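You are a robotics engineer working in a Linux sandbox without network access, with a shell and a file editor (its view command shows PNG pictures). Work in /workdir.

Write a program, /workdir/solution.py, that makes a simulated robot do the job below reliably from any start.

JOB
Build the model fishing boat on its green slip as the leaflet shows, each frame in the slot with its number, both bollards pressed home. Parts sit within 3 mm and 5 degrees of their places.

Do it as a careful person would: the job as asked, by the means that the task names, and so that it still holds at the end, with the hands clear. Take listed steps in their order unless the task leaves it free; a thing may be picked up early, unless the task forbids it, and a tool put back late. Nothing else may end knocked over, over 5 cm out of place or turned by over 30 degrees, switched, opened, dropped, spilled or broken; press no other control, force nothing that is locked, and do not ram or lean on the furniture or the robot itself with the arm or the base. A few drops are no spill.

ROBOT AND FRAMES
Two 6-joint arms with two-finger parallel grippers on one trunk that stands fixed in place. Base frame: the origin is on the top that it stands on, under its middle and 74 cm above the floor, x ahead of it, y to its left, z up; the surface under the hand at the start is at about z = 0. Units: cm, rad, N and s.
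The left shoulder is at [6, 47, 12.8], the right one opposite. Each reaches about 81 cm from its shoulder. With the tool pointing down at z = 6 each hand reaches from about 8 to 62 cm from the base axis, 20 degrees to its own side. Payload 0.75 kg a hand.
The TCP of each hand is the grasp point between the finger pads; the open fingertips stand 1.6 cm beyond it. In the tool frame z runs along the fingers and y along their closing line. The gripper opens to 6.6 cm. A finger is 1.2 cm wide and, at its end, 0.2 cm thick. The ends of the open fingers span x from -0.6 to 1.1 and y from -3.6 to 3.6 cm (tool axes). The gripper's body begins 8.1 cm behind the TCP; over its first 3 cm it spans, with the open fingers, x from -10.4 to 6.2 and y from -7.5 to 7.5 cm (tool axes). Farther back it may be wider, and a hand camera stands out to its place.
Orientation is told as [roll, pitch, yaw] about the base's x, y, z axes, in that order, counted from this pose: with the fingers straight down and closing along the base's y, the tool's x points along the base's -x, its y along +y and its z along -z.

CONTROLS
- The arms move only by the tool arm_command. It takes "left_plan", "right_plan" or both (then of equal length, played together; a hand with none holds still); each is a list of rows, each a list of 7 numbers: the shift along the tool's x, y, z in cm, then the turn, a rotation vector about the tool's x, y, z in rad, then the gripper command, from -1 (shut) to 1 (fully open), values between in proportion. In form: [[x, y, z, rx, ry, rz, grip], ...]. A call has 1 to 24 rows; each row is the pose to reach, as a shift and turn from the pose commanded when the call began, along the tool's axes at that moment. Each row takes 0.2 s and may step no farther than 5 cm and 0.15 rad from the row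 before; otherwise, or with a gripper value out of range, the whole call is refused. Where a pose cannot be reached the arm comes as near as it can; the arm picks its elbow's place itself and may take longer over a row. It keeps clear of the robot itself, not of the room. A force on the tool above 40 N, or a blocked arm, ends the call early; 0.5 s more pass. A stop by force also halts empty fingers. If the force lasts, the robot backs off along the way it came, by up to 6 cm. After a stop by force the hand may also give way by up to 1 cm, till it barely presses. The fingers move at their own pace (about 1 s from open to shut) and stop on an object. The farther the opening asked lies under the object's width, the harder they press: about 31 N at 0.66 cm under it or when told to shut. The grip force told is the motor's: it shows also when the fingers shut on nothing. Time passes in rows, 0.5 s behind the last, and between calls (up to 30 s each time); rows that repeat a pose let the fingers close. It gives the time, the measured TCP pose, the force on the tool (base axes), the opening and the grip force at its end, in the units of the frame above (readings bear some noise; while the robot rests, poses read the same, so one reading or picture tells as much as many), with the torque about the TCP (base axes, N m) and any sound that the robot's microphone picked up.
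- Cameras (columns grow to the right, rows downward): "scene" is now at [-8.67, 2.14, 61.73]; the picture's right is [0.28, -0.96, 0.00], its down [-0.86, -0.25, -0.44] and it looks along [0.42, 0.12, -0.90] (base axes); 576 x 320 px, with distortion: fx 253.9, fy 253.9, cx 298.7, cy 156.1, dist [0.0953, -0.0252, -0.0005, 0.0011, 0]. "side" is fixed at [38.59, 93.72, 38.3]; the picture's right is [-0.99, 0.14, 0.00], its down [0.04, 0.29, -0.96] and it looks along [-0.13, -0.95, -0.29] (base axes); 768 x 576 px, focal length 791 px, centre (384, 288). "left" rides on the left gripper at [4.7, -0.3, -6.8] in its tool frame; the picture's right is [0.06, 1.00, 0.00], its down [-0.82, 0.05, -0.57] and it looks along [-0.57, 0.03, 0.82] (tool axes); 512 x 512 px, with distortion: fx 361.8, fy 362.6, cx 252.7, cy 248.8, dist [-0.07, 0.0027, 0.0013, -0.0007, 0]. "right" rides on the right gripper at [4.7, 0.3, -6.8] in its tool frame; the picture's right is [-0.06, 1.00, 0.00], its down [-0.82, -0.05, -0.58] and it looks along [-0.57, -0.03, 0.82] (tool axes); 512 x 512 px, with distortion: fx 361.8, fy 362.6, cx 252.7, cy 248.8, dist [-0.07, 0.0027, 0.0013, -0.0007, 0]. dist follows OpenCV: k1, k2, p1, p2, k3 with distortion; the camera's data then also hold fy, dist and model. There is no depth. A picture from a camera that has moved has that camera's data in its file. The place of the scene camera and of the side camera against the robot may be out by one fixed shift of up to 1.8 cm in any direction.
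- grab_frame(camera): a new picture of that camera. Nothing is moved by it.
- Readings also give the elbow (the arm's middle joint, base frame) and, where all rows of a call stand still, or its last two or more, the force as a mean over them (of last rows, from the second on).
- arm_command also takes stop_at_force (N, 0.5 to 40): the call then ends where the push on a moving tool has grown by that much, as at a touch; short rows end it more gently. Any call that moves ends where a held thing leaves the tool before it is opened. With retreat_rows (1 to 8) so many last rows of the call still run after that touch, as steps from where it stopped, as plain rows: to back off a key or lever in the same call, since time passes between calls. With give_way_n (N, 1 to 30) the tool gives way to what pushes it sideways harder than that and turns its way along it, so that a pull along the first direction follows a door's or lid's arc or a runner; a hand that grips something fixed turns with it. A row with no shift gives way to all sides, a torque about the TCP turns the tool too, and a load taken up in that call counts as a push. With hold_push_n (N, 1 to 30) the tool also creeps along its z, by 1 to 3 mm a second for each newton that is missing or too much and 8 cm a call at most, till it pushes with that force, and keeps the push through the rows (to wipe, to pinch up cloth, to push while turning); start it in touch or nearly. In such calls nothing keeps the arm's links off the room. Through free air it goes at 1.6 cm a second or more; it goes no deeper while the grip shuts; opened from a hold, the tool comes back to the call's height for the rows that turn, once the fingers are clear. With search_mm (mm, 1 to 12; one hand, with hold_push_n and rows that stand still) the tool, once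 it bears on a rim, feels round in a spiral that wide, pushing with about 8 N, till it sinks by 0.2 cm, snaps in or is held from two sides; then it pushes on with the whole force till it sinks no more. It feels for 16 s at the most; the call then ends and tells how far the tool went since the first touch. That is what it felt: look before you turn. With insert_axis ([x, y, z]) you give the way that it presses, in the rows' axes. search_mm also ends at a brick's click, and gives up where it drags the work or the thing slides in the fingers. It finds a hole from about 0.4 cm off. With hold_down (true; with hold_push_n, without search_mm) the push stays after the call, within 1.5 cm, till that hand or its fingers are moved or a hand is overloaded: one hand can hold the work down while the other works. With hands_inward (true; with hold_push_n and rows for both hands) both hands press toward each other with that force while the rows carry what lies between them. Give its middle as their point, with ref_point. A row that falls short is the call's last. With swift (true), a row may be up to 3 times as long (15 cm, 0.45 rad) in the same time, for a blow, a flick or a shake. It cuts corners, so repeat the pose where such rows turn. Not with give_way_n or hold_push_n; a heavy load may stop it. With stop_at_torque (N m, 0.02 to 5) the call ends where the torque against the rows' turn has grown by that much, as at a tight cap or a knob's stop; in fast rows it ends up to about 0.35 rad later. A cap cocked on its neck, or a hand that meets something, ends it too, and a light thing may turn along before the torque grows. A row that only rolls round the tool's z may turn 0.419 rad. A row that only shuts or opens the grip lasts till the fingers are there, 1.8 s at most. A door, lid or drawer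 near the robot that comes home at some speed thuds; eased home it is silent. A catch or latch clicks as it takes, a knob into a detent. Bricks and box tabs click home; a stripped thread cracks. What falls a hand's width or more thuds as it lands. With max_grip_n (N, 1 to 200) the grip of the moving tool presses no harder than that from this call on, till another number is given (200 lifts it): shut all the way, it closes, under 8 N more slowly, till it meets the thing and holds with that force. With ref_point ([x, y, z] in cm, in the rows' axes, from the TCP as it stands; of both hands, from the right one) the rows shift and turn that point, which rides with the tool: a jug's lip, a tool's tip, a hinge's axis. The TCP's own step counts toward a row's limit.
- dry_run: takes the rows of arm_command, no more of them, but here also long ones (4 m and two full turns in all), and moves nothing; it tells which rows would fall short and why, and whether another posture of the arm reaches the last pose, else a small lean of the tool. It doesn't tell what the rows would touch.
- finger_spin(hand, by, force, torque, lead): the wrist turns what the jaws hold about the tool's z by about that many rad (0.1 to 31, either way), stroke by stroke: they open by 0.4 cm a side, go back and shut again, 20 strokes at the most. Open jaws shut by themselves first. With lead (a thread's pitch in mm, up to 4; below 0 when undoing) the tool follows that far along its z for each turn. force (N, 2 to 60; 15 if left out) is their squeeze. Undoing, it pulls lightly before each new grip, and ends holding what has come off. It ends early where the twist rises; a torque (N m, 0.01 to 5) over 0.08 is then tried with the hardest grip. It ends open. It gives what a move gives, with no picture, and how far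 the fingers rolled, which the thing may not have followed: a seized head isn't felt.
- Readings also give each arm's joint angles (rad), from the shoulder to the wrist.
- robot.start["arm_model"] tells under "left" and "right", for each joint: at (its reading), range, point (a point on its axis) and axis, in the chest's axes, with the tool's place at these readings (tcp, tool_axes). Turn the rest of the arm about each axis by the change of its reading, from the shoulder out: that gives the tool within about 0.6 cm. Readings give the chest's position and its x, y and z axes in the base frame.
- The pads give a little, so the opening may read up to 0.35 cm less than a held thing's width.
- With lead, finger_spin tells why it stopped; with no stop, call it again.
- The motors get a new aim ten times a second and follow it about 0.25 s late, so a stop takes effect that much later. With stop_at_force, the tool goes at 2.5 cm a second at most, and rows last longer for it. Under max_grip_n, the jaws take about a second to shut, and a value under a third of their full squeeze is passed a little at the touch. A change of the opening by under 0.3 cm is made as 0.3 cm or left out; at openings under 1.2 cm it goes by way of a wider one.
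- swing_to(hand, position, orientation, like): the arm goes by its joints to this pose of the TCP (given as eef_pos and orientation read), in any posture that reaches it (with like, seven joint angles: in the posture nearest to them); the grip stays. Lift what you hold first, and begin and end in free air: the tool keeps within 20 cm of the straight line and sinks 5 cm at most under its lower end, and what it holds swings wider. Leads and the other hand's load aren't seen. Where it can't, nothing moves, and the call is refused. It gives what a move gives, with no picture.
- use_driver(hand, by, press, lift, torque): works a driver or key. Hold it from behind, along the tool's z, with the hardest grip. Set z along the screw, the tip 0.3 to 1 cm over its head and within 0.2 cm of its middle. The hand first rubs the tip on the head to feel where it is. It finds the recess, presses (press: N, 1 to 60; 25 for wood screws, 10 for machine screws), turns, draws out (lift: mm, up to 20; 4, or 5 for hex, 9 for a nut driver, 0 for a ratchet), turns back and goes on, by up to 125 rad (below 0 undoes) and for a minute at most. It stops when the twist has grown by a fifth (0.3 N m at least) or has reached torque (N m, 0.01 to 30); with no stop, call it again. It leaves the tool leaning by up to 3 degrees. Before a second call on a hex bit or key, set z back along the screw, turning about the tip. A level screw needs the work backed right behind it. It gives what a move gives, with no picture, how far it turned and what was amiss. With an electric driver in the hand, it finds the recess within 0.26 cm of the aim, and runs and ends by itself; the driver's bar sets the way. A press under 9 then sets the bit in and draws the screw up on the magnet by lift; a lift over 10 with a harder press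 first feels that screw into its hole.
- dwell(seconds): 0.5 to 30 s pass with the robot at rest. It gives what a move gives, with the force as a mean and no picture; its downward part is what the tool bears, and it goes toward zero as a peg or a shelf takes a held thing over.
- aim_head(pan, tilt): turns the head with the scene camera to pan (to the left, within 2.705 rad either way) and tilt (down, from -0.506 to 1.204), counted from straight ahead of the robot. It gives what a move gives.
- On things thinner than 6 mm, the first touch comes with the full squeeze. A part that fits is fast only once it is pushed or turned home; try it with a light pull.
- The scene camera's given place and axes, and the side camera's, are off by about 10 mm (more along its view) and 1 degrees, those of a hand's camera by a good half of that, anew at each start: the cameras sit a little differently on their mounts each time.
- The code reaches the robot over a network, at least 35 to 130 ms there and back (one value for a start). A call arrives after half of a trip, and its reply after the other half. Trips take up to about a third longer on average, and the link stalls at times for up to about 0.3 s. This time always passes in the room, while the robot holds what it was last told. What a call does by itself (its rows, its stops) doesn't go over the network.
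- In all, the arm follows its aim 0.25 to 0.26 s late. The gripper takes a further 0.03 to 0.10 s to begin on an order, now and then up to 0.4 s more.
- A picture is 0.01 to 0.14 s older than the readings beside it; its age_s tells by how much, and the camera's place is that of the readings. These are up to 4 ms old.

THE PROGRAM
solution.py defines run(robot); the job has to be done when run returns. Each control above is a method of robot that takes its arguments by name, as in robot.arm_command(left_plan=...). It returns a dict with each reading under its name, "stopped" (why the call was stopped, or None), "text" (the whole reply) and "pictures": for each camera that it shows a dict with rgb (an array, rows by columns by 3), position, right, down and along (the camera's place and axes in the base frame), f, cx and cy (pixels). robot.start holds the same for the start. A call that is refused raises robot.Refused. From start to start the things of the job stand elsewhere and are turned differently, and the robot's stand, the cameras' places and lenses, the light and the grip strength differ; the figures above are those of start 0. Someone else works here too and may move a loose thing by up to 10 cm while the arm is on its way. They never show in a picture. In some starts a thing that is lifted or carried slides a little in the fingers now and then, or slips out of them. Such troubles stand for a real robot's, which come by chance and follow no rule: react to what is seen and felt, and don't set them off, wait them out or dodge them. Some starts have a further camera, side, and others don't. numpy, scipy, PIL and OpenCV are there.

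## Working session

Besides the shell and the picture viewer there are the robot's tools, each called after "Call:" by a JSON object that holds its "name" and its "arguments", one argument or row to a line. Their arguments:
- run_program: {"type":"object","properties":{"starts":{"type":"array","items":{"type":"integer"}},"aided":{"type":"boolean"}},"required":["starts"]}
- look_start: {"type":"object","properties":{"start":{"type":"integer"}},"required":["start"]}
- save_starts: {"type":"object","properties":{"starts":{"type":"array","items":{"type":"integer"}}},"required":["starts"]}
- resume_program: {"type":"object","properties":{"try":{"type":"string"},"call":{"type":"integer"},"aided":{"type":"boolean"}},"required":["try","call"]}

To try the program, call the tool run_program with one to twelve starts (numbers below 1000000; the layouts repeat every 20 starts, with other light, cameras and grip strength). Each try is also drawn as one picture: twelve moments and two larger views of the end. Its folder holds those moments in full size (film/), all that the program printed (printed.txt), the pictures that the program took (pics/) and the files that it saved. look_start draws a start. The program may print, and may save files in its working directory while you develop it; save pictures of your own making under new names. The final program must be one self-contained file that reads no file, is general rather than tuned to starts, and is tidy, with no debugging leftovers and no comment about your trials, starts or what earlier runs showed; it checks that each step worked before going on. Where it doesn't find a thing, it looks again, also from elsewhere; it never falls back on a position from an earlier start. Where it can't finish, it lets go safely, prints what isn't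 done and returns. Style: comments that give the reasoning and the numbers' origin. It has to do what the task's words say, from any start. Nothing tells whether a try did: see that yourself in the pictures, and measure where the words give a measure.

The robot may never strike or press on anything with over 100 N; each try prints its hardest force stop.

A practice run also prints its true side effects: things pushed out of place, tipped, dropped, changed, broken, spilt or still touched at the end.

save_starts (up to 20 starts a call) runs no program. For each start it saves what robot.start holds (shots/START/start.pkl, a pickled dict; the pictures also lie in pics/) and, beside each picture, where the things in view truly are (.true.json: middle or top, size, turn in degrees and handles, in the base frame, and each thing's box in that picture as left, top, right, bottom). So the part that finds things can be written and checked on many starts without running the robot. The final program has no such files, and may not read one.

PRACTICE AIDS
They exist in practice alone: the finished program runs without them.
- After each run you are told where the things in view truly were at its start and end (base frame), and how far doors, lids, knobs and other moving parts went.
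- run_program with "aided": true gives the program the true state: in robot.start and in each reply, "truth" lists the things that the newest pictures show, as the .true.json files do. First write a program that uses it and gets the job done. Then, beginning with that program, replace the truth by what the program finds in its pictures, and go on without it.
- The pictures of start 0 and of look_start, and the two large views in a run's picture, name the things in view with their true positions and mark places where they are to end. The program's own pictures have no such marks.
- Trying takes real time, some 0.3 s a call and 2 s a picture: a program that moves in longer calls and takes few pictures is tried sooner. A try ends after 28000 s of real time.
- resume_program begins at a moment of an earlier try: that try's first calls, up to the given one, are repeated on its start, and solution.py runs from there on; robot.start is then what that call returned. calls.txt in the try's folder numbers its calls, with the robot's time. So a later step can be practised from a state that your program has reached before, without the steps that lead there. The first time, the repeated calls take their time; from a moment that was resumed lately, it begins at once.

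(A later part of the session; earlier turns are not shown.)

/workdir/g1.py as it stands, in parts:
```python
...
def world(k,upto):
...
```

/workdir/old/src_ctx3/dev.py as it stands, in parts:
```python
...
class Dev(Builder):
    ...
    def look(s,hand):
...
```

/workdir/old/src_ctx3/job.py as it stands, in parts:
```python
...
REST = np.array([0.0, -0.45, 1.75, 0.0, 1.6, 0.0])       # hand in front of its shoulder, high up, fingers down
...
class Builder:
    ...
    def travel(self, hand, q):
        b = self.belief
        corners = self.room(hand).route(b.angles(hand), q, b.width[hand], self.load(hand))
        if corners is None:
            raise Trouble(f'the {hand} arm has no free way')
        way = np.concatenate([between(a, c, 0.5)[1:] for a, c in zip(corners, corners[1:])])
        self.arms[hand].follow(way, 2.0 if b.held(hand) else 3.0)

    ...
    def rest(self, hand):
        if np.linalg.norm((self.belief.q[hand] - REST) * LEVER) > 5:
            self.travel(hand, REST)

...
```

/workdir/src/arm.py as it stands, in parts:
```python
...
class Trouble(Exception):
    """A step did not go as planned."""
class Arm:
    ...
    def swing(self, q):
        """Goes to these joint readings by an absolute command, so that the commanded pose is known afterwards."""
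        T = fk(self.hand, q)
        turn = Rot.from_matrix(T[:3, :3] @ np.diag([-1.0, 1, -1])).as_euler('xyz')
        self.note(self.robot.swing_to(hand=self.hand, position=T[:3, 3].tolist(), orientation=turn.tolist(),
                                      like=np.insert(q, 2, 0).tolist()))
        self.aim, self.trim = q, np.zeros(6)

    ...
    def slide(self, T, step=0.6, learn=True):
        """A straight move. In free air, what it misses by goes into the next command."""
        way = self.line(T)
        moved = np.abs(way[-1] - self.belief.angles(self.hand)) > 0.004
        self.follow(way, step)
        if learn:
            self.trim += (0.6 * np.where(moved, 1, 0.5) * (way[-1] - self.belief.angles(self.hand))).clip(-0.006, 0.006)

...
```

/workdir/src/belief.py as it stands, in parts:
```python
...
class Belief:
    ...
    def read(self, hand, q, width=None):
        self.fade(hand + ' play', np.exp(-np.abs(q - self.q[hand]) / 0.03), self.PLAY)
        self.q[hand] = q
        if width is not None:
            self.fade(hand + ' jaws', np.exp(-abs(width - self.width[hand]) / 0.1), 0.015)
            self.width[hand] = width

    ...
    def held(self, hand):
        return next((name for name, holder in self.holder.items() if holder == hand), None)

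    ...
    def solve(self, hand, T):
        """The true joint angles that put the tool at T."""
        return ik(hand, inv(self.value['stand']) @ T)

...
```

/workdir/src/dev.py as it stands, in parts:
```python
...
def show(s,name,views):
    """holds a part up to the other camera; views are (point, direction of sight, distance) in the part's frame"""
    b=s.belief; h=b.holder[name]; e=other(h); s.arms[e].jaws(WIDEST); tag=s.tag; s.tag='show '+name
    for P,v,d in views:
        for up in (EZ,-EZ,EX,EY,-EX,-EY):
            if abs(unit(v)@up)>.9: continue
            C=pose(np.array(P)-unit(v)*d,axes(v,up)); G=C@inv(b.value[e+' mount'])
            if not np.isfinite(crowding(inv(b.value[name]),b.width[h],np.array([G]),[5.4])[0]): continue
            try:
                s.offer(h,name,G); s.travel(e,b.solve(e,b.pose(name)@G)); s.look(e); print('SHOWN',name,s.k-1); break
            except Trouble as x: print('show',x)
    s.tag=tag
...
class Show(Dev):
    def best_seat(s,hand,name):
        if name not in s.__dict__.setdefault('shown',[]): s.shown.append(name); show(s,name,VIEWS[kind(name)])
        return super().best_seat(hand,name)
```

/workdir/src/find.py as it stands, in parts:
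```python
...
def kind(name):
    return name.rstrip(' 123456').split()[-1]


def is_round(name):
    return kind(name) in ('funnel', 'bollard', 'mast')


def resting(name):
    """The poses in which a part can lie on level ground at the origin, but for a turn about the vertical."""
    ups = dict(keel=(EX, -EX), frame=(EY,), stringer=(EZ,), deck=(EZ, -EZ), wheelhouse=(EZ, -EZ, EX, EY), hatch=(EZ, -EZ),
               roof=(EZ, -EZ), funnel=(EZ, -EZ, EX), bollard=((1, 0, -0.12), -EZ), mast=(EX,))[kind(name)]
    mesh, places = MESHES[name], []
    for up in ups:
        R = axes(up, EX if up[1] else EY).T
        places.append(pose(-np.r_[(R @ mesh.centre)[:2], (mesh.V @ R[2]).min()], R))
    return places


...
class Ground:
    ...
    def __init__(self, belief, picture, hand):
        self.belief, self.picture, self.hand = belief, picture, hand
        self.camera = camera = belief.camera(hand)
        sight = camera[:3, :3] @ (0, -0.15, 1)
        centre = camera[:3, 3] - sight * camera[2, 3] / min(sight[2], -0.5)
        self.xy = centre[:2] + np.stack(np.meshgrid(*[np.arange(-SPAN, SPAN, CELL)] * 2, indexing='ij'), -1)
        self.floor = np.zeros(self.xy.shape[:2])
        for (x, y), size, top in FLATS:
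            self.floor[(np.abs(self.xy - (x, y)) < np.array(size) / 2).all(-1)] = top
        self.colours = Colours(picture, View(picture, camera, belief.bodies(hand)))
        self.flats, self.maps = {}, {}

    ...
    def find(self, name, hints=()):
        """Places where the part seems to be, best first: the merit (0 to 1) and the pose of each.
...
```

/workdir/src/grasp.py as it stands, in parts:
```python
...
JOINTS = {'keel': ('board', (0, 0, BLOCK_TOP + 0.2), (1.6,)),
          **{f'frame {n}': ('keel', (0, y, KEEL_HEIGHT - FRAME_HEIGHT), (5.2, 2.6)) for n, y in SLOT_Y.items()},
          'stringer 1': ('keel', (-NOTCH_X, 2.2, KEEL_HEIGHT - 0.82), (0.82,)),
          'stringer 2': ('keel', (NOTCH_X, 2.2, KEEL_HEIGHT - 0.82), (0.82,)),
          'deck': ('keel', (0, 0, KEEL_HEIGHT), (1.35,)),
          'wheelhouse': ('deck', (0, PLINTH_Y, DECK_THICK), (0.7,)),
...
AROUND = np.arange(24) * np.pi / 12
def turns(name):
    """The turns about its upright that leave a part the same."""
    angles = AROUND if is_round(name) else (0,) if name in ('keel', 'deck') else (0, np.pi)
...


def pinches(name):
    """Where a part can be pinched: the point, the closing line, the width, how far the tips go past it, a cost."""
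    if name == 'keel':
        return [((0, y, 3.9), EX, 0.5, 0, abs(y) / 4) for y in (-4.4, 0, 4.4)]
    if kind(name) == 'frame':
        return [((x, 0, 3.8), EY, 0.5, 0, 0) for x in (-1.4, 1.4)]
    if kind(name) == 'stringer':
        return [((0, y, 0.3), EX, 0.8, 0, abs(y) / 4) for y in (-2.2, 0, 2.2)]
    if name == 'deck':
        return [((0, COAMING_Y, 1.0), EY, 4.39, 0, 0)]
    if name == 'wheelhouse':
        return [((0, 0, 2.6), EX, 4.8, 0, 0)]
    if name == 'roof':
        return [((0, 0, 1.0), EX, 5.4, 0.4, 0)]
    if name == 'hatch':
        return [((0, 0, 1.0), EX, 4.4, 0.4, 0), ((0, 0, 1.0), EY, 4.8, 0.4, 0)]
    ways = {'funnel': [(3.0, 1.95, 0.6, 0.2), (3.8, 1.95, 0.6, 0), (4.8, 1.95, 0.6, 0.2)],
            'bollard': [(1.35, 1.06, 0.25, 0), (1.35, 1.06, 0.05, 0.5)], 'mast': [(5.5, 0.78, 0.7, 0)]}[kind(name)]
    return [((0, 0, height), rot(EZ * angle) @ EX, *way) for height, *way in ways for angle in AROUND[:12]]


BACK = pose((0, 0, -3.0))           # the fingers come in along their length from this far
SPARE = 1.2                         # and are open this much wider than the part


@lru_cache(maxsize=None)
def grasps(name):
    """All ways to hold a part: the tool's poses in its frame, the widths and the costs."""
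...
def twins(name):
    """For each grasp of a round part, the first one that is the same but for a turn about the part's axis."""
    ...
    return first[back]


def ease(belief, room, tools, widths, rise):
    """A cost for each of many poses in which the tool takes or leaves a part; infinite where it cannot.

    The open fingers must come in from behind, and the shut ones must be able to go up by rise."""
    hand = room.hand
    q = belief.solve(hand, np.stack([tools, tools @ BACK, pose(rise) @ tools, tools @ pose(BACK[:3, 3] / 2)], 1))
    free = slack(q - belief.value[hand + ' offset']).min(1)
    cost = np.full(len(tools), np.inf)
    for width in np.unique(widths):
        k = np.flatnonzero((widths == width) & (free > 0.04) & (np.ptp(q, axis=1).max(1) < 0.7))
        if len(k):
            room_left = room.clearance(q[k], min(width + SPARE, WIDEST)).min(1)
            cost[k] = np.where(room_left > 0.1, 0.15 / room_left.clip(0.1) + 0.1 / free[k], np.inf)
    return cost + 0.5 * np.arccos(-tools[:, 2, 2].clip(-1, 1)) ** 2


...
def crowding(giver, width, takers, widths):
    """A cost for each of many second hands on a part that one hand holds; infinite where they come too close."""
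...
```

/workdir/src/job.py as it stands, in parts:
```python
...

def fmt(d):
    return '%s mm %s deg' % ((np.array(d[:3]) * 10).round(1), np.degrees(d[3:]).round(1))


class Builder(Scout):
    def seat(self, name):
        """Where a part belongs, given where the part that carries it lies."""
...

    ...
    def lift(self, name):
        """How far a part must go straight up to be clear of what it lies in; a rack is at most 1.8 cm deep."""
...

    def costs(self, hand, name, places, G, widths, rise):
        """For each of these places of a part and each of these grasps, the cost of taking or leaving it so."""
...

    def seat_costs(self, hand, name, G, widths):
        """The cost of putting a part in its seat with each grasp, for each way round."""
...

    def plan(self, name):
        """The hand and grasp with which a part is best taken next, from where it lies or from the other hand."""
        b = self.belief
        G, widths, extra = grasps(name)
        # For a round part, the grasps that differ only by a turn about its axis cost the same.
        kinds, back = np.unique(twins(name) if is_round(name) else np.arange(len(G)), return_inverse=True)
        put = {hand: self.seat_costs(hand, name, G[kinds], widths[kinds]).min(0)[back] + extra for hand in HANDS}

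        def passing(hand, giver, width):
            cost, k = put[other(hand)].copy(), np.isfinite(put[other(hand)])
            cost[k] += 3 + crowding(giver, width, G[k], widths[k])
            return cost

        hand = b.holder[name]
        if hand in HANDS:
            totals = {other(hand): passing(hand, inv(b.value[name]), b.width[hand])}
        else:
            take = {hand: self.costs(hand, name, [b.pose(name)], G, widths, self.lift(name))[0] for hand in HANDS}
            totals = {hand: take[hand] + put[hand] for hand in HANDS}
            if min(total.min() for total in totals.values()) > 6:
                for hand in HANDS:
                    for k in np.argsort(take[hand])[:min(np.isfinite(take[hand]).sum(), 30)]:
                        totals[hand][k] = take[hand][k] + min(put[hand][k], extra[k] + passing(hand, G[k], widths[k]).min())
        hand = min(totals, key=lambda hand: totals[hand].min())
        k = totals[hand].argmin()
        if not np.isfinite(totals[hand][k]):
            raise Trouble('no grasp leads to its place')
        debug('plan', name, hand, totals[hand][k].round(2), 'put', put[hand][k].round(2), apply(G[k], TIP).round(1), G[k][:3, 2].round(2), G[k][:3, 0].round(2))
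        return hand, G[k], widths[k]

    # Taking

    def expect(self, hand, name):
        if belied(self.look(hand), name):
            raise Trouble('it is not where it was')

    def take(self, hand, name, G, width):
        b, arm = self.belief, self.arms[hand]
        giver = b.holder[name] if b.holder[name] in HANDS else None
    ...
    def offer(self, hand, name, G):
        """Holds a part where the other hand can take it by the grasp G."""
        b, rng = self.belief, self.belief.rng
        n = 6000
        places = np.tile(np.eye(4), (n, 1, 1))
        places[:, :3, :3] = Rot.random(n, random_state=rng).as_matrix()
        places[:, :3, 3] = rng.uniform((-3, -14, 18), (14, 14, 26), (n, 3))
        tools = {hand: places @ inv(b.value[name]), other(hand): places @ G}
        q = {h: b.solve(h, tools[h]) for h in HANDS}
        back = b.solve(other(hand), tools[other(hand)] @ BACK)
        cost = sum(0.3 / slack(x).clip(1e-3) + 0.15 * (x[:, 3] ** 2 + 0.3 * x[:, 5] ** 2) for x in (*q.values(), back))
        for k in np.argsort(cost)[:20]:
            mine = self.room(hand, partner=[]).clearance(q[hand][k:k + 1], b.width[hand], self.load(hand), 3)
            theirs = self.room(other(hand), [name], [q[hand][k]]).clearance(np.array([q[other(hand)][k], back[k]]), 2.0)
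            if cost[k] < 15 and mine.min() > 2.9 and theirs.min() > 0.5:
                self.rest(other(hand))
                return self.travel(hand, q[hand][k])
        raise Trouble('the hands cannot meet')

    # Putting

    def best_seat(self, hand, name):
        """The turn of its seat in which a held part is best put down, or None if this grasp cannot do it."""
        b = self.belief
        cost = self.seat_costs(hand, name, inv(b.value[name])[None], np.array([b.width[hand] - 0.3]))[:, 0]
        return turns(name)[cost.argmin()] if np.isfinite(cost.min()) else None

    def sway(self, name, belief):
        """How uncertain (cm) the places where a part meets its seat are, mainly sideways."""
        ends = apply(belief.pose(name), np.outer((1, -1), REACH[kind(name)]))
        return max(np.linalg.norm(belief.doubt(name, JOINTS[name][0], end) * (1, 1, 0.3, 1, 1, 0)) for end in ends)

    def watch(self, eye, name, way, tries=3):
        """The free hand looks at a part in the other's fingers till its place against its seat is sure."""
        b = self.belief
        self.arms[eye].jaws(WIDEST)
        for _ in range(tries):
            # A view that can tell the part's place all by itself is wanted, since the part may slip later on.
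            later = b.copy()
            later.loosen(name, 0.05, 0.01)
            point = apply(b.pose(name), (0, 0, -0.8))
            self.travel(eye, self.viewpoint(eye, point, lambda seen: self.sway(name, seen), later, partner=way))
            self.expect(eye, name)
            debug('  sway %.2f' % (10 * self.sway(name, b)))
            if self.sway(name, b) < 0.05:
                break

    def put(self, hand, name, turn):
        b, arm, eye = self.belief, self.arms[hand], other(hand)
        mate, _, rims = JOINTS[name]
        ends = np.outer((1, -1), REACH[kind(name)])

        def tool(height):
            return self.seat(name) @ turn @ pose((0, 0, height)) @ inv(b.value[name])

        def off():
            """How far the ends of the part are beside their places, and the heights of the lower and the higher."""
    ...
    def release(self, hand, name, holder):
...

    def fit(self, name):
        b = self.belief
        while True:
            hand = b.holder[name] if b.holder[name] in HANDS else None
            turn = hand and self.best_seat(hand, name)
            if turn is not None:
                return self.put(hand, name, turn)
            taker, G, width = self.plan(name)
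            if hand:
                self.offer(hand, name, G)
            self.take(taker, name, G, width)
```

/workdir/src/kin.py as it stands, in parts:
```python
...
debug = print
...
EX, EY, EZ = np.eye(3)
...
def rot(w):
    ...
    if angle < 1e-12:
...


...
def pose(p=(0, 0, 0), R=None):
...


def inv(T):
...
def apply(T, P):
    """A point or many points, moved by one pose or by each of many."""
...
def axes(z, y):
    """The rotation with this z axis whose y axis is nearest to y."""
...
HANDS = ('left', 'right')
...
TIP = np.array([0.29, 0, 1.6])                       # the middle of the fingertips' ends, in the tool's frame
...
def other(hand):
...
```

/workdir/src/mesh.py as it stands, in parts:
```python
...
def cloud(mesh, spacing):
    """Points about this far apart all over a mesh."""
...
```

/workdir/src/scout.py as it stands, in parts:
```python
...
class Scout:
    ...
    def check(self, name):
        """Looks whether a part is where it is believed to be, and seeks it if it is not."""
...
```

```bash
cd /workdir && python - <<'E'
s=open('src/grasp.py').read()
a=s.index('def pinches'); b=s.index('BACK = ')
s=s[:a]+'''def pinches(name):
    """Where a part can be pinched: the point, the closing line, the width, how far the tips go past it, a cost.

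    The costly ones are for a part that lies flat, upside down or hemmed in."""
    if name == 'keel':
        return [((0, y, 3.9), EX, 0.5, 0, abs(y) / 4) for y in (-4.4, 0, 4.4)] + [((0, 0, 2.8), EZ, 5.9, 0, 3)]
    if kind(name) == 'frame':
        return [((x, 0, 3.8), EY, 0.5, 0, 0) for x in (-1.4, 1.4)] + [((x, 0, 2.6), EZ, 5.2, 0, 3) for x in (-0.65, 0.65)]
    if kind(name) == 'stringer':
        return [((0, y, 0.3), EX, 0.8, 0, abs(y) / 4) for y in (-2.2, 0, 2.2)]
    if name == 'deck':
        return [((0, COAMING_Y, 1.0), EY, 4.39, 0, 0), ((0, COAMING_Y, 1.0), EX, 3.99, 0, 2)]
    if name == 'wheelhouse':
        return [((0, 0, 2.6), EX, 4.8, 0, 0), ((0, 0, 2.1), EY, 6.0, -0.6, 3)]
    if name == 'roof':
        return [((0, 0, 1.0), EX, 5.4, 0.4, 0), ((0, 0, 0.5), EX, 4.12, 0, 3)]
    if name == 'hatch':
        return [((0, 0, 1.0), EX, 4.4, 0.4, 0), ((0, 0, 1.0), EY, 4.8, 0.4, 0), ((0, 0, 0.5), EX, 3.12, 0, 3)]
    ways = {'funnel': [(3.0, 1.95, 0.6, 0.2), (3.8, 1.95, 0.6, 0), (4.8, 1.95, 0.6, 0.2), (1.2, 1.95, 0.6, 2)],
            'bollard': [(1.35, 1.06, 0.25, 0), (1.35, 1.06, 0.1, 0.5)],
            'mast': [(3.5, 0.78, 0.7, 0.4), (5.2, 0.78, 0.7, 0), (7.2, 0.7, 0.7, 0.6), (4.5, 0.78, 0.1, 2)]}[kind(name)]
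    return ([((0, 0, height), rot(EZ * angle) @ EX, *way) for height, *way in ways for angle in AROUND[:12]]
            + [((0, 0, 1.07), EZ, 2.15, 0.25, 3)] * (kind(name) == 'bollard'))


'''+s[b:]
s=s.replace('''    cost = np.full(len(tools), np.inf)
    for width in np.unique(widths):
        k = np.flatnonzero((widths == width) & (free > 0.04) & (np.ptp(q, axis=1).max(1) < 0.7))
''','''    cost = np.full(len(tools), np.inf)
    sensible = (free > 0.04) & (np.ptp(q, axis=1).max(1) < 0.7) & (tools[:, 2, 2] < 0.3)
    for width in np.unique(widths):
        k = np.flatnonzero((widths == width) & sensible)
''')
open('src/grasp.py','w').write(s)

s=open('src/job.py').read()
a=s.index('    def plan('); b=s.index('    # Taking')
s=s[:a]+'''    def put_costs(self, name):
        """For each hand, the cost of putting a part in its seat with each of its grasps."""
        G, widths, _ = grasps(name)
        # For a round part, the grasps that differ only by a turn about its axis cost the same.
        kinds, back = np.unique(twins(name) if is_round(name) else np.arange(len(G)), return_inverse=True)
        return {hand: self.seat_costs(hand, name, G[kinds], widths[kinds]).min(0)[back] for hand in HANDS}

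    def passing(self, name, put, giver, width):
        """The cost of each grasp for a hand that takes a part from the other's grasp and puts it in its seat."""
        G, widths, extra = grasps(name)
        cost, k = put + extra, np.isfinite(put)
        cost[k] += PASSING + crowding(giver, width, G[k], widths[k])
        return cost

    def plan(self, name):
        """The hand and grasp with which a part is best taken from where it lies."""
        G, widths, extra = grasps(name)
        put = self.put_costs(name)
        take = {hand: self.costs(hand, name, [self.belief.pose(name)], G, widths, self.lift(name))[0] + extra for hand in HANDS}
        totals = {hand: take[hand] + put[hand].clip(max=LAYING) for hand in HANDS}
        if min(total.min() for total in totals.values()) > 6:
            for hand in HANDS:
                for k in np.argsort(take[hand])[:min(np.isfinite(take[hand]).sum(), 30)]:
                    onward = self.passing(name, put[other(hand)], G[k], widths[k]).min()
                    totals[hand][k] = min(totals[hand][k], take[hand][k] + onward)
        hand = min(totals, key=lambda hand: totals[hand].min())
        k = totals[hand].argmin()
        if not np.isfinite(totals[hand][k]):
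            raise Trouble('neither hand can get at it')
        debug('plan', name, hand, totals[hand][k].round(2), 'put', put[hand][k].round(2), apply(G[k], TIP).round(1), G[k][:3, 2].round(2), G[k][:3, 0].round(2))
        return hand, G[k], widths[k]

'''+s[b:]
s=s.replace('''

def fmt(d)''','''PASSING, LAYING = 3.0, 9.0       # the costs of passing a part to the other hand, and of laying it down to take it anew


def fmt(d)''')
s=s.replace('''        """Holds a part where the other hand can take it by the grasp G."""''','''        """Holds a part where the other hand can take it by the grasp G, if there is such a place."""''')
s=s.replace('''                return self.travel(hand, q[hand][k])
        raise Trouble('the hands cannot meet')
''','''                self.travel(hand, q[hand][k])
                return True
        return False

    def pass_on(self, hand, name):
        """Passes a part to the other hand, if that can then put it in its seat."""
        b, taker = self.belief, other(hand)
        G, widths, _ = grasps(name)
        cost = self.passing(name, self.put_costs(name)[taker], inv(b.value[name]), b.width[hand])
        for k in np.argsort(cost)[:4]:
            if cost[k] < 12 and self.offer(hand, name, G[k]):
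                debug('pass', name, cost[k].round(2))
                self.take(taker, name, G[k], widths[k])
                return True
        return False

    def lay_down(self, hand):
        """Lays a held part on free ground, if possible so that a hand can take it from there to its seat."""
        b, arm, rng, n = self.belief, self.arms[hand], self.belief.rng, 4000
        name = b.held(hand)
        mesh, grip = MESHES[name], inv(b.value[name])
        # The last way to lay it is as it hangs from the fingers, though it may then fall over.
        ways = [rest @ turn for rest in resting(name) for turn in turns(name)] + [grounded(mesh, -grip[:3, 2])]
        ways = np.array([T for T in ways if (T @ grip)[2, 2] < -0.6])
        way = rng.integers(len(ways), size=n)
        places = np.tile(np.eye(4), (n, 1, 1))
        places[:, :3, :3] = Rot.from_rotvec(rng.uniform(-np.pi, np.pi, (n, 1)) * EZ).as_matrix()
        places[:, :2, 3] = rng.uniform((-14, -30), (20, 30), (n, 2))
        places[:, 2, 3] = floor(places[:, :2, 3])
        places = places @ ways[way]
        points = apply(places, cloud(mesh, max(COARSE, mesh.radius / 6)))
        room = self.room(hand, partner=[])
        free = (room.coarse.query(points + 2 * EZ, distance_upper_bound=2)[0].min(1) > 1.9) & (np.ptp(floor(1.0 * points[..., :2]), axis=1) == 0)
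        free &= room.coarse.query(places[:, :3, 3] + 4 * EZ, distance_upper_bound=4)[0] > 3.5
        places, way = places[free][:400], way[free][:400]
        cost = self.costs(hand, name, pose(0.15 * EZ) @ places, grip[None], np.array([b.width[hand]]), 3.5 * EZ)[:, 0]
        cost += 5 * (way == len(ways) - 1)
        best = np.argsort(cost)[:min(np.isfinite(cost).sum(), 60)]
        if not len(best):
            raise Trouble('there is no place to lay it down')
        G, widths, extra = grasps(name)
        onward = np.full(len(best), LAYING)
        for taker, put in self.put_costs(name).items():
            k = np.isfinite(put)
            if k.any():
                onward = np.minimum(onward, (self.costs(taker, name, places[best], G[k], widths[k], 3.5 * EZ) + (put + extra)[k]).min(1))
        place = places[best[(cost[best] + onward).argmin()]]
        debug('lay', name, place[:3, 3].round(1), place[2, :3].round(2), (cost[best] + onward).min().round(2))
        self.rest(other(hand))
        self.travel(hand, b.solve(hand, pose(3.5 * EZ) @ place @ grip))
        for height in (1.2, 0.05):
            self.look(hand)
            arm.slide(pose(height * EZ) @ place @ inv(b.value[name]), 0.5)
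        self.release(hand, name, 'board')
''')
a=s.index('    def fit(')
s=s[:a]+'''    def fit(self, name):
        b = self.belief
        for _ in range(6):
            hand = b.holder[name] if b.holder[name] in HANDS else None
            turn = hand and self.best_seat(hand, name)
            if turn is not None:
                return self.put(hand, name, turn)
            if not hand:
                taker, G, width = self.plan(name)
                self.take(taker, name, G, width)
            elif not self.pass_on(hand, name):
                self.lay_down(hand)
                self.check(name)
        raise Trouble('no grasp leads to its place')
'''
s=s.replace("floor(1.0 * points[..., :2])","floor(points[..., :2])")
open('src/job.py','w').write(s)

s=open('src/find.py').read()
s=s.replace('''def resting(name):''','''def floor(xy):
    """The height of the ground at these places: the table's, the board's or the slip's."""
    height = np.zeros(xy.shape[:-1])
    for middle, size, top in FLATS:
        height[(np.abs(xy - middle) < np.array(size) / 2).all(-1)] = top
    return height


def grounded(mesh, up):
    """The pose of a mesh that touches the ground at the origin with this direction of its own pointing up."""
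    R = axes(up, EX if abs(up[1]) > 0.7 else EY).T
    return pose(-np.r_[(R @ mesh.centre)[:2], (mesh.V @ R[2]).min()], R)


def resting(name):''')
s=s.replace('''    mesh, places = MESHES[name], []
    for up in ups:
        R = axes(up, EX if up[1] else EY).T
        places.append(pose(-np.r_[(R @ mesh.centre)[:2], (mesh.V @ R[2]).min()], R))
    return places
''','''    return [grounded(MESHES[name], up) for up in ups]
''')
s=s.replace('''        self.floor = np.zeros(self.xy.shape[:2])
        for (x, y), size, top in FLATS:
            self.floor[(np.abs(self.xy - (x, y)) < np.array(size) / 2).all(-1)] = top
''','''        self.floor = floor(self.xy)
''')
s=s.replace("frame=(EY,)","frame=(EY,)").replace("bollard=((1, 0, -0.12), -EZ)","bollard=((1, 0, 0.1), -EZ)")
open('src/find.py','w').write(s)
s=open('src/dev.py').read()
s=s.replace("s.offer(h,name,G); s.travel","if not s.offer(h,name,G): continue\n                s.travel")
open('src/dev.py','w').write(s)
E
cat > g2.py <<'E'
from g1 import *
import kin,scout,job,find,arm
os.chdir('/tmp/m'); log=[]
def dbg(*a):
    if a[0] in('plan','pass','lay'): log.append(' '.join(map(str,a[:4] if a[0]!='plan' else a[2:6])))
for m in (scout,job,find,arm): m.debug=dbg
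first=sys.argv[1]
for k in map(int,sys.argv[2:]) if sys.argv[2:] else range(20):
    s,b,org=world(k,first); t=time.time(); out=[]
    for n in list(JOINTS)[list(JOINTS).index(first):]:
        log.clear()
        try: s.fit(n)
        except Trouble as e:
            log.append('FAIL '+str(e)); b.place(n,s.seat(n),.01,.001)
            for h in HANDS: s.arms[h].swing(REST)
        if len(log)>1 or 'FAIL' in log[0] or float(log[0].split()[1])>2.5: out.append(n+': '+', '.join(log))
    print(k,org.round(),'%.0fs'%(time.time()-t),' | '.join(out),flush=True)
E
python g2.py wheelhouse 0 1 2 3 4 5 6 7 8 9 > /tmp/a.txt 2>&1 & python g2.py wheelhouse 10 11 12 13 14 15 16 17 18 19; wait; cat /tmp/a.txt
```

```text
10 [28. -5.  0.] 34s roof: right 0.84 put 0.35, FAIL it does not go down | bollard 1: right 2.3 put 1.09, lay bollard 1 [ 16.7 -17.3   1.4] [1.  0.  0.1], right 1.53 put 0.82 | bollard 2: right 9.43 put inf, lay bollard 2 [ 13.8 -16.3   1.4] [1.  0.  0.1], right 1.72 put 0.97
11 [28. -5.  0.] 32s bollard 2: right 9.39 put inf, lay bollard 2 [ 15.4 -26.    1.4] [1.  0.  0.1], right 1.74 put 0.97, lay bollard 2 [ 17.6 -26.9   1. ] [ 0.7  -0.01  0.71], right 1.01 put 0.64
12 [28. -5.  0.] 31s bollard 2: right 9.5 put inf, lay bollard 2 [ 13.2 -15.4   1.4] [1.  0.  0.1], right 1.7 put 0.97
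13 [28.  0.  0.] 23s bollard 1: right 3.32 put 1.38 | bollard 2: left 2.56 put 0.77
14 [ 28. -10.   0.] 28s bollard 1: right 2.37 put 1.48, lay bollard 1 [ 15.4 -27.3   1.4] [1.  0.  0.1], right 1.62 put 0.85 | bollard 2: right 10.0 put inf, lay bollard 2 [ 13.7 -19.7   1.4] [1.  0.  0.1], right 1.57 put 0.86
15 [23.  5.  0.] 31s bollard 1: right 3.62 put 1.49, lay bollard 1 [ 14.5 -21.8   1.4] [0.96 0.26 0.1 ], right 1.82 put 0.81 | bollard 2: right 9.37 put inf, lay bollard 2 [-14.3 -15.9   0.5] [1.  0.  0.1], left 2.21 put 1.1
16 [28. -5.  0.] 24s bollard 2: right 2.78 put 0.92
17 [28.  5.  0.] 24s bollard 1: FAIL neither hand can get at it | bollard 2: right 9.71 put inf, lay bollard 2 [-12.5   0.3   0.5] [1.  0.  0.1], left 1.92 put 1.5
18 [23. -5.  0.] 26s bollard 1: right 3.22 put 1.41 | bollard 2: right 9.38 put inf, lay bollard 2 [20.2  2.3  1.4] [1.  0.  0.1], FAIL neither hand can get at it
19 [28.  5.  0.] 31s bollard 1: right 3.99 put 2.3, lay bollard 1 [ 16.7 -24.3   1.4] [0.96 0.26 0.1 ], right 1.71 put 1.07 | bollard 2: right 9.69 put inf, lay bollard 2 [ 18.4 -13.    1.4] [1.  0.  0.1], left 1.6 put 0.81
0 [23.  5.  0.] 39s bollard 1: right 3.37 put 1.53, lay bollard 1 [ 19.2 -20.3   1.4] [ 0.96 -0.26  0.1 ], right 2.5 put 1.58, lay bollard 1 [ 17.3 -19.5   1.4] [ 0.96 -0.26  0.1 ], right 1.77 put 1.15 | bollard 2: right 9.37 put inf, lay bollard 2 [ 14.2 -15.7   1.4] [1.  0.  0.1], left 1.79 put 1.1
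1 [28. -5.  0.] 24s bollard 1: right 3.24 put 2.46, lay bollard 1 [ 11.8 -26.5   1.4] [1.  0.  0.1], right 1.76 put 0.82
2 [28. -5.  0.] 18s bollard 1: FAIL neither hand can get at it | bollard 2: FAIL neither hand can get at it
3 [ 23. -10.   0.] 21s bollard 1: right 3.47 put 1.44 | bollard 2: FAIL neither hand can get at it
4 [ 28. -10.   0.] 24s bollard 2: right 9.71 put inf, lay bollard 2 [ 15.1 -30.6   1.4] [1.  0.  0.1], right 1.6 put 0.85
5 [23.  0.  0.] 25s bollard 1: right 3.35 put 1.4, lay bollard 1 [ 12.6 -15.5   1.4] [0.96 0.26 0.1 ], right 1.78 put 1.08 | bollard 2: FAIL neither hand can get at it
6 [28. -5.  0.] 31s bollard 1: right 2.22 put 1.09, lay bollard 1 [17.1 -5.8  1.4] [1.  0.  0.1], right 1.77 put 1.09, lay bollard 1 [ 19.3 -11.    1.1] [0.86 0.01 0.5 ], right 1.57 put 1.08, lay bollard 1 [ 7.5 -4.   1.4] [ 0.96 -0.26  0.1 ], FAIL no grasp leads to its place | bollard 2: right 9.9 put inf, lay bollard 2 [ 15.8 -23.    1.4] [1.  0.  0.1], right 1.71 put 0.97, lay bollard 2 [ 12.4 -17.3   1.4] [1.  0.  0.1], right 1.69 put 0.97, lay bollard 2 [  8.7 -16.    1.4] [1.  0.  0.1], FAIL no grasp leads to its place
7 [28. -5.  0.] 31s bollard 1: right 3.31 put 1.4, lay bollard 1 [ 8.  -9.7  1.4] [ 0.96 -0.26  0.1 ], right 1.78 put 0.82, lay bollard 1 [ 15.9 -25.8   1. ] [ 0.68 -0.19  0.71], right 0.9 put 0.46 | bollard 2: right 3.69 put 0.73
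8 [28.  5.  0.] 27s bollard 2: left 2.28 put 1.1, lay bollard 2 [14.2 24.   1.4] [1.  0.  0.1], left 1.59 put 0.82
9 [28. -5.  0.] 28s bollard 1: right 3.35 put 2.46, lay bollard 1 [ 11.7 -10.6   1.4] [1.  0.  0.1], right 1.81 put 1.09, lay bollard 1 [ 18.9 -19.1   1.1] [ 0.86 -0.01  0.5 ], right 1.12 put 0.62
```

```bash
cd /workdir && ls && wc -l src/*.py && cat solution.py && cat src/kin.py src/mesh.py
```

```text
__pycache__
base0.py
batch.py
dfit.py
dims.json
dshow.py
dv.py
e1.py
f1.py
f2.py
ffit.py
fit.py
g1.py
g2.py
hys.py
kfit.py
mock.py
mont.py
o
old
ortho.py
ov.py
pics
runs
sfm.py
sfm2.py
shape.py
shots
show.py
solution.py
src
start0
t1.py
t10.py
t11.py
t2.py
t3.py
t4.py
t5.py
t6.py
t7.py
t8.py
t9.py
v
w1.py
zoom.py
    97 src/arm.py
   320 src/belief.py
    60 src/dev.py
   192 src/find.py
   110 src/grasp.py
   282 src/job.py
   148 src/kin.py
   164 src/kit.py
   139 src/mesh.py
   136 src/room.py
   249 src/scout.py
   221 src/sight.py
  2118 total
import sys; sys.path.insert(0,'/workdir/src')
from dev import *
def run(robot):
  try:
    s=Show.restore(robot,'/workdir/runs/016_start5/ck_deck.pkl'); b=s.belief; s.k=0
    print(b.holder)
    for n in list(b.holder):
        if n in ('wheelhouse','hatch','funnel','roof','bollard 1','bollard 2'): b.forget(n)
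        elif 'mast' not in n and n!='keel': b.hand_over(n,'keel')
    s.tag='seek'; s.seek([n for n in JOINTS if n not in b.holder],(8,-32),12); s.save('found')
    for n in ('wheelhouse','hatch','funnel','roof'):
        s.tag=n; s.fit(n); s.save(n)
    s.tag=n='bollard 1'; h,G,w=s.plan(n); s.take(h,n,G,w); s.save('b1'); show(s,n,VIEWS['bollard']+[((0,0,.6),(1,1,1),10),((0,0,.6),(1,-1,.3),10),((0,0,.6),(-1,0,0),10)])
  finally: print(' '*3200)
import numpy as np
from scipy.spatial.transform import Rotation as Rot

debug = print

# ---- Geometry ----

EX, EY, EZ = np.eye(3)


def unit(v):
    v = np.asarray(v, float)
    return v / np.linalg.norm(v)


def skew(v):
    return np.array([[0, -v[2], v[1]], [v[2], 0, -v[0]], [-v[1], v[0], 0]])


def rot(w):
    angle = np.linalg.norm(w)
    if angle < 1e-12:
        return np.eye(3)
    K = skew(w) / angle
    return np.eye(3) + np.sin(angle) * K + (1 - np.cos(angle)) * K @ K


def rotvec(T):
    return Rot.from_matrix(T[..., :3, :3]).as_rotvec()


def pose(p=(0, 0, 0), R=None):
    T = np.eye(4)
    T[:3, 3] = p
    if R is not None:
        T[:3, :3] = R
    return T


def inv(T):
    return np.linalg.inv(T)


def apply(T, P):
    """A point or many points, moved by one pose or by each of many."""
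    P = np.asarray(P, float)
    return P @ T[..., :3, :3].swapaxes(-1, -2) + (T[..., None, :3, 3] if P.ndim > 1 else T[..., :3, 3])


def axes(z, y):
    """The rotation with this z axis whose y axis is nearest to y."""
    z = unit(z)
    y = unit(np.asarray(y, float) - z * np.dot(y, z))
    return np.column_stack([np.cross(y, z), y, z])


def nudge(step):
    return pose(step[:3], rot(step[3:]))


def difference(A, B):
    """The shift and turn, in A's axes, that lead from pose A to pose B."""
    D = inv(A) @ B
    return np.r_[D[:3, 3], rotvec(D)]


def adjoint(T):
    """Maps a small shift and turn in T's axes to the same motion about the origin."""
    A = np.zeros((6, 6))
    A[:3, :3] = A[3:, 3:] = T[:3, :3]
    A[:3, 3:] = skew(T[:3, 3]) @ T[:3, :3]
    return A


# ---- The arms' kinematics ----
# Lengths and joint ranges are those of robot.start["arm_model"]. The upper arm is cranked by CRANK rad.

UPPER_ARM, CRANK, FOREARM, HAND = 30.585, 0.1963, 30.0, 19.98
HANDS = ('left', 'right')
SHOULDER = {'left': np.array([6, 47, 12.82]), 'right': np.array([6, -47, 12.82])}
SENSE = {'left': -1.0, 'right': 1.0}
LOWEST = np.array([-3.05, -1.81, CRANK + 0.15, -3.05, 0.2, -3.05])
HIGHEST = np.array([3.05, 1.22, 3.0, 3.05, 2.15, 3.05])
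TIP = np.array([0.29, 0, 1.6])                       # the middle of the fingertips' ends, in the tool's frame
WIDEST = 6.6


def other(hand):
    return HANDS[hand == 'left']


def links(hand, q):
    """The frame of each of the six joints and of the tool, for one or many rows of joint angles."""
    q = np.asarray(q, float)
    s = SENSE[hand]
    angles = q * (s, 1, 1, s, 1, s) + (0, CRANK, -CRANK, 0, 0, 0)
    T = pose(SHOULDER[hand])
    frames = []
    for k, length in enumerate((0, 0, UPPER_ARM, FOREARM, 0, 0)):
        i, j = (0, 1) if k in (0, 3, 5) else (2, 0)
        step = np.broadcast_to(pose((0, 0, length)), q.shape[:-1] + (4, 4)).copy()
        step[..., i, i] = step[..., j, j] = np.cos(angles[..., k])
        step[..., j, i] = np.sin(angles[..., k])
        step[..., i, j] = -step[..., j, i]
        T = T @ step
        frames.append(T)
    return frames + [T @ pose((0, 0, HAND))]


def fk(hand, q):
    return links(hand, q)[-1]


def joint_twists(hand, q):
    """The tool's motion about the base's origin for a radian of each joint, as columns."""
    frames = np.array(links(hand, q)[:6])
    about = np.array([T[:3, 2] * SENSE[hand] if k in (0, 3, 5) else T[:3, 1] for k, T in enumerate(frames)])
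    return np.vstack([np.cross(frames[:, :3, 3], about).T, about.T])


def ik(hand, T):
    """Joint angles (elbow up, wrist bent forward) for one or many tool poses, or as near as the arm stretches."""
    s = SENSE[hand]
    x, y, z = np.moveaxis(T[..., :3, 3] - T[..., :3, 2] * HAND - SHOULDER[hand], -1, 0)
    d = np.sqrt(x * x + y * y + z * z).clip(1, UPPER_ARM + FOREARM - 1e-6)
    bearing, lean = np.arctan2(y, x), np.arctan2(np.hypot(x, y), z)
    a = np.arccos((UPPER_ARM ** 2 + d * d - FOREARM ** 2) / (2 * UPPER_ARM * d))
    b = np.arccos((FOREARM ** 2 + d * d - UPPER_ARM ** 2) / (2 * FOREARM * d))
    forearm = Rot.from_euler('ZY', np.stack([bearing, lean + b], -1).reshape(-1, 2)).as_matrix()
    M = forearm.reshape(d.shape + (3, 3)).swapaxes(-1, -2) @ T[..., :3, :3]
    return np.stack([s * bearing, lean - a - CRANK, a + b + CRANK, s * np.arctan2(M[..., 1, 2], M[..., 0, 2]),
                     np.arccos(M[..., 2, 2].clip(-1, 1)), s * np.arctan2(M[..., 2, 1], -M[..., 2, 0])], -1)


def slack(q):
    """About how far (rad) an arm is from its stops, from a straight elbow or wrist, and from a wrist over its foot."""
    out = UPPER_ARM * np.sin(q[..., 1] + CRANK) + FOREARM * np.sin(q[..., 1] + q[..., 2])
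    return np.minimum(np.minimum(q - LOWEST, HIGHEST - q).min(-1), (out - 8) / 20)


def joints(reply, hand):
    """The six joint angles; the third of the seven that are told is always zero.

    They are told in steps of 1.5 mrad, but the tool's place to 0.1 mm, so that is used to refine them."""
    q = np.delete(np.array(reply[hand + '_joint angles'], float), 2)
    J, place = joint_twists(hand, q), fk(hand, q)[:3, 3]
    J = J[:3] - skew(place) @ J[3:]
    return q + J.T @ np.linalg.solve(J @ J.T + (0.01 / 0.0005) ** 2 * np.eye(3), reply[hand + '_eef_pos'] - place)
from functools import lru_cache
import numpy as np
from kin import *

COLOURS = dict(table=(148, 116, 80), board=(200, 170, 125), ply=(225, 182, 118), deck=(250, 225, 168),
               redwood=(200, 108, 72), slip=(128, 148, 120), block=(245, 195, 135), walnut=(110, 76, 56),
               white=(248, 235, 213), glass=(56, 56, 54), roof=(209, 76, 63), hatch=(88, 125, 96),
               ochre=(205, 146, 46), black=(62, 59, 55), spar=(190, 135, 80), robot=(30, 27, 25), unknown=(0, 0, 0),
               **{'dot 1': (135, 65, 140), 'dot 2': (55, 105, 175), 'dot 3': (65, 140, 60), 'dot 4': (225, 190, 40),
                  'dot 5': (235, 120, 30), 'dot 6': (200, 45, 30)})
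PAINT = {name: i for i, name in enumerate(COLOURS)}
LOG_COLOUR = np.log(np.array(list(COLOURS.values()), float) + 12)


def ears(poly):
    left = list(range(len(poly)))
    turn = lambda a, b, c: (b[0] - a[0]) * (c[1] - a[1]) - (b[1] - a[1]) * (c[0] - a[0])
    sense = np.sign(sum(turn(poly[0], poly[i], poly[i + 1]) for i in range(1, len(poly) - 1)))
    out = []
    while len(left) > 3:
        best = None
        for k in range(len(left)):
            tri = [left[k - 1], left[k], left[(k + 1) % len(left)]]
            a, b, c = poly[tri]
            if sense * turn(a, b, c) <= 1e-7:
                continue
            rest = poly[[i for i in left if i not in tri]].T
            inside = np.min([sense * turn(a, b, rest), sense * turn(b, c, rest), sense * turn(c, a, rest)], 0) > -1e-7
            size = np.linalg.norm(a - c)
            if not inside.any() and (best is None or size < best[0]):
                best = size, k, tri
        if best is None:
            break
        out.append(best[2])
        del left[best[1]]
    return out + [left[:3]]


class Mesh:
    def __init__(self):
        self.V, self.F, self.paint, self.sure = np.zeros((0, 3)), [], [], []

    def loft(self, loops, paint, tube=False, sure=True):
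        loops = np.array(loops, float)
        m, n = loops.shape[:2]
        paints = [paint] * m if isinstance(paint, str) else paint
        F, P = [], []
        for k in range(m if tube else m - 1):
            a, b = k * n, (k + 1) % m * n
            for i in range(n):
                j = (i + 1) % n
                F += [(a + i, a + j, b + j), (a + i, b + j, b + i)]
                P += [paints[k]] * 2
        for k in () if tube else (0, m - 1):
            flat = np.delete(loops[k], np.argmin(np.ptp(loops[k], axis=0)), axis=1)
            for t in ears(flat) if k == 0 or m > 1 else []:
                F.append(tuple(k * n + i for i in (t[::-1] if k == 0 else t)))
                P.append(paints[max(k - 1, 0)])
        V, F = loops.reshape(-1, 3), np.array(F)
        if np.linalg.det(V[F]).sum() < 0:
            F = F[:, ::-1]
        self.F += list(F + len(self.V))
        self.V = np.vstack([self.V, V])
        self.paint += [PAINT[p] for p in P]
        self.sure += [sure] * len(F)
        return self

    def prism(self, outline, axis, lo, hi, paint, **kw):
        return self.loft([np.insert(np.array(outline, float), axis, h, axis=1) for h in (lo, hi)], paint, **kw)

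    def box(self, x, y, dx, dy, lo, hi, paint, **kw):
        return self.prism(rect(dx, dy) + (x, y), 2, lo, hi, paint, **kw)

    def stack(self, x, y, levels, paint, **kw):
        return self.loft([np.insert(o + (x, y), 2, z, axis=1) for o, z in levels], paint, **kw)

    def lead_in(self, x, y, dx, dy, z, paint):
        """The taper under a box that guides it into its seat."""
        return self.stack(x, y, [(rect(dx - 0.3, dy - 0.3), z - 0.2), (rect(dx, dy), z)], paint)

    def turned(self, x, y, profile, paint, **kw):
        return self.stack(x, y, [(circle(r), z) for r, z in profile], paint, **kw)

    def socket(self, x, y, outer, inner, lo, hi, paint):
        return self.stack(x, y, [(outer, lo), (outer, hi), (inner, hi), (inner, lo)], paint, tube=True)

    def done(self):
        self.F, self.paint, self.sure = np.array(self.F), np.array(self.paint), np.array(self.sure)
        a, b, c = self.V[self.F].transpose(1, 0, 2)
        N = np.cross(b - a, c - a)
        self.N = N / np.linalg.norm(N, axis=1, keepdims=True).clip(1e-9)
        beside = {}
        for f, tri in enumerate(self.F.tolist()):
            for k in range(3):
                beside.setdefault(tuple(sorted((tri[k], tri[k - 1]))), []).append(f)
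        E = np.array([list(e) + f for e, f in beside.items() if len(f) == 2 and self.sure[f[0]]], int).reshape(-1, 4)
        flat = (self.N[E[:, 2]] * self.N[E[:, 3]]).sum(1)
        repainted = self.paint[E[:, 2]] != self.paint[E[:, 3]]
        keep = (flat < 0.9999) | repainted
        self.E, self.sharp = E[keep], ((flat < 0.6) | repainted)[keep]
        self.centre = (self.V.min(0) + self.V.max(0)) / 2
        self.radius = np.linalg.norm(self.V - self.centre, axis=1).max()
        return self


@lru_cache(maxsize=None)
def cloud(mesh, spacing):
    """Points about this far apart all over a mesh."""
    rows = []
    for corners in mesh.V[mesh.F]:
        k = np.linalg.norm(corners - np.roll(corners, 1, 0), axis=1).argmax()
        a, b, c = corners[k - 1], corners[k], corners[k - 2]
        base = np.linalg.norm(b - a)
        for t in np.linspace(0, 1, int(np.linalg.norm(np.cross(b - a, c - a)) / base / spacing) + 2):
            s = np.linspace(0, 1, int(base * (1 - t) / spacing) + 2)[:, None]
            rows.append((a + (b - a) * s) * (1 - t) + c * t)
    P = np.concatenate(rows)
    return P[np.unique(np.round(P / spacing), axis=0, return_index=True)[1]]


SIDES = 16


def circle(r):
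    a = np.arange(SIDES) * 2 * np.pi / SIDES
    return np.column_stack([np.cos(a), np.sin(a)]) * r * 1.01


def square(half):
    c = circle(1)
    return c / np.abs(c).max(1, keepdims=True) * half


def rect(dx, dy):
    return np.array([(1, 1), (-1, 1), (-1, -1), (1, -1)]) * (dx / 2, dy / 2)


def mirrored(half):
    return list(half) + [(-a, b) for a, b in half[::-1]]
```

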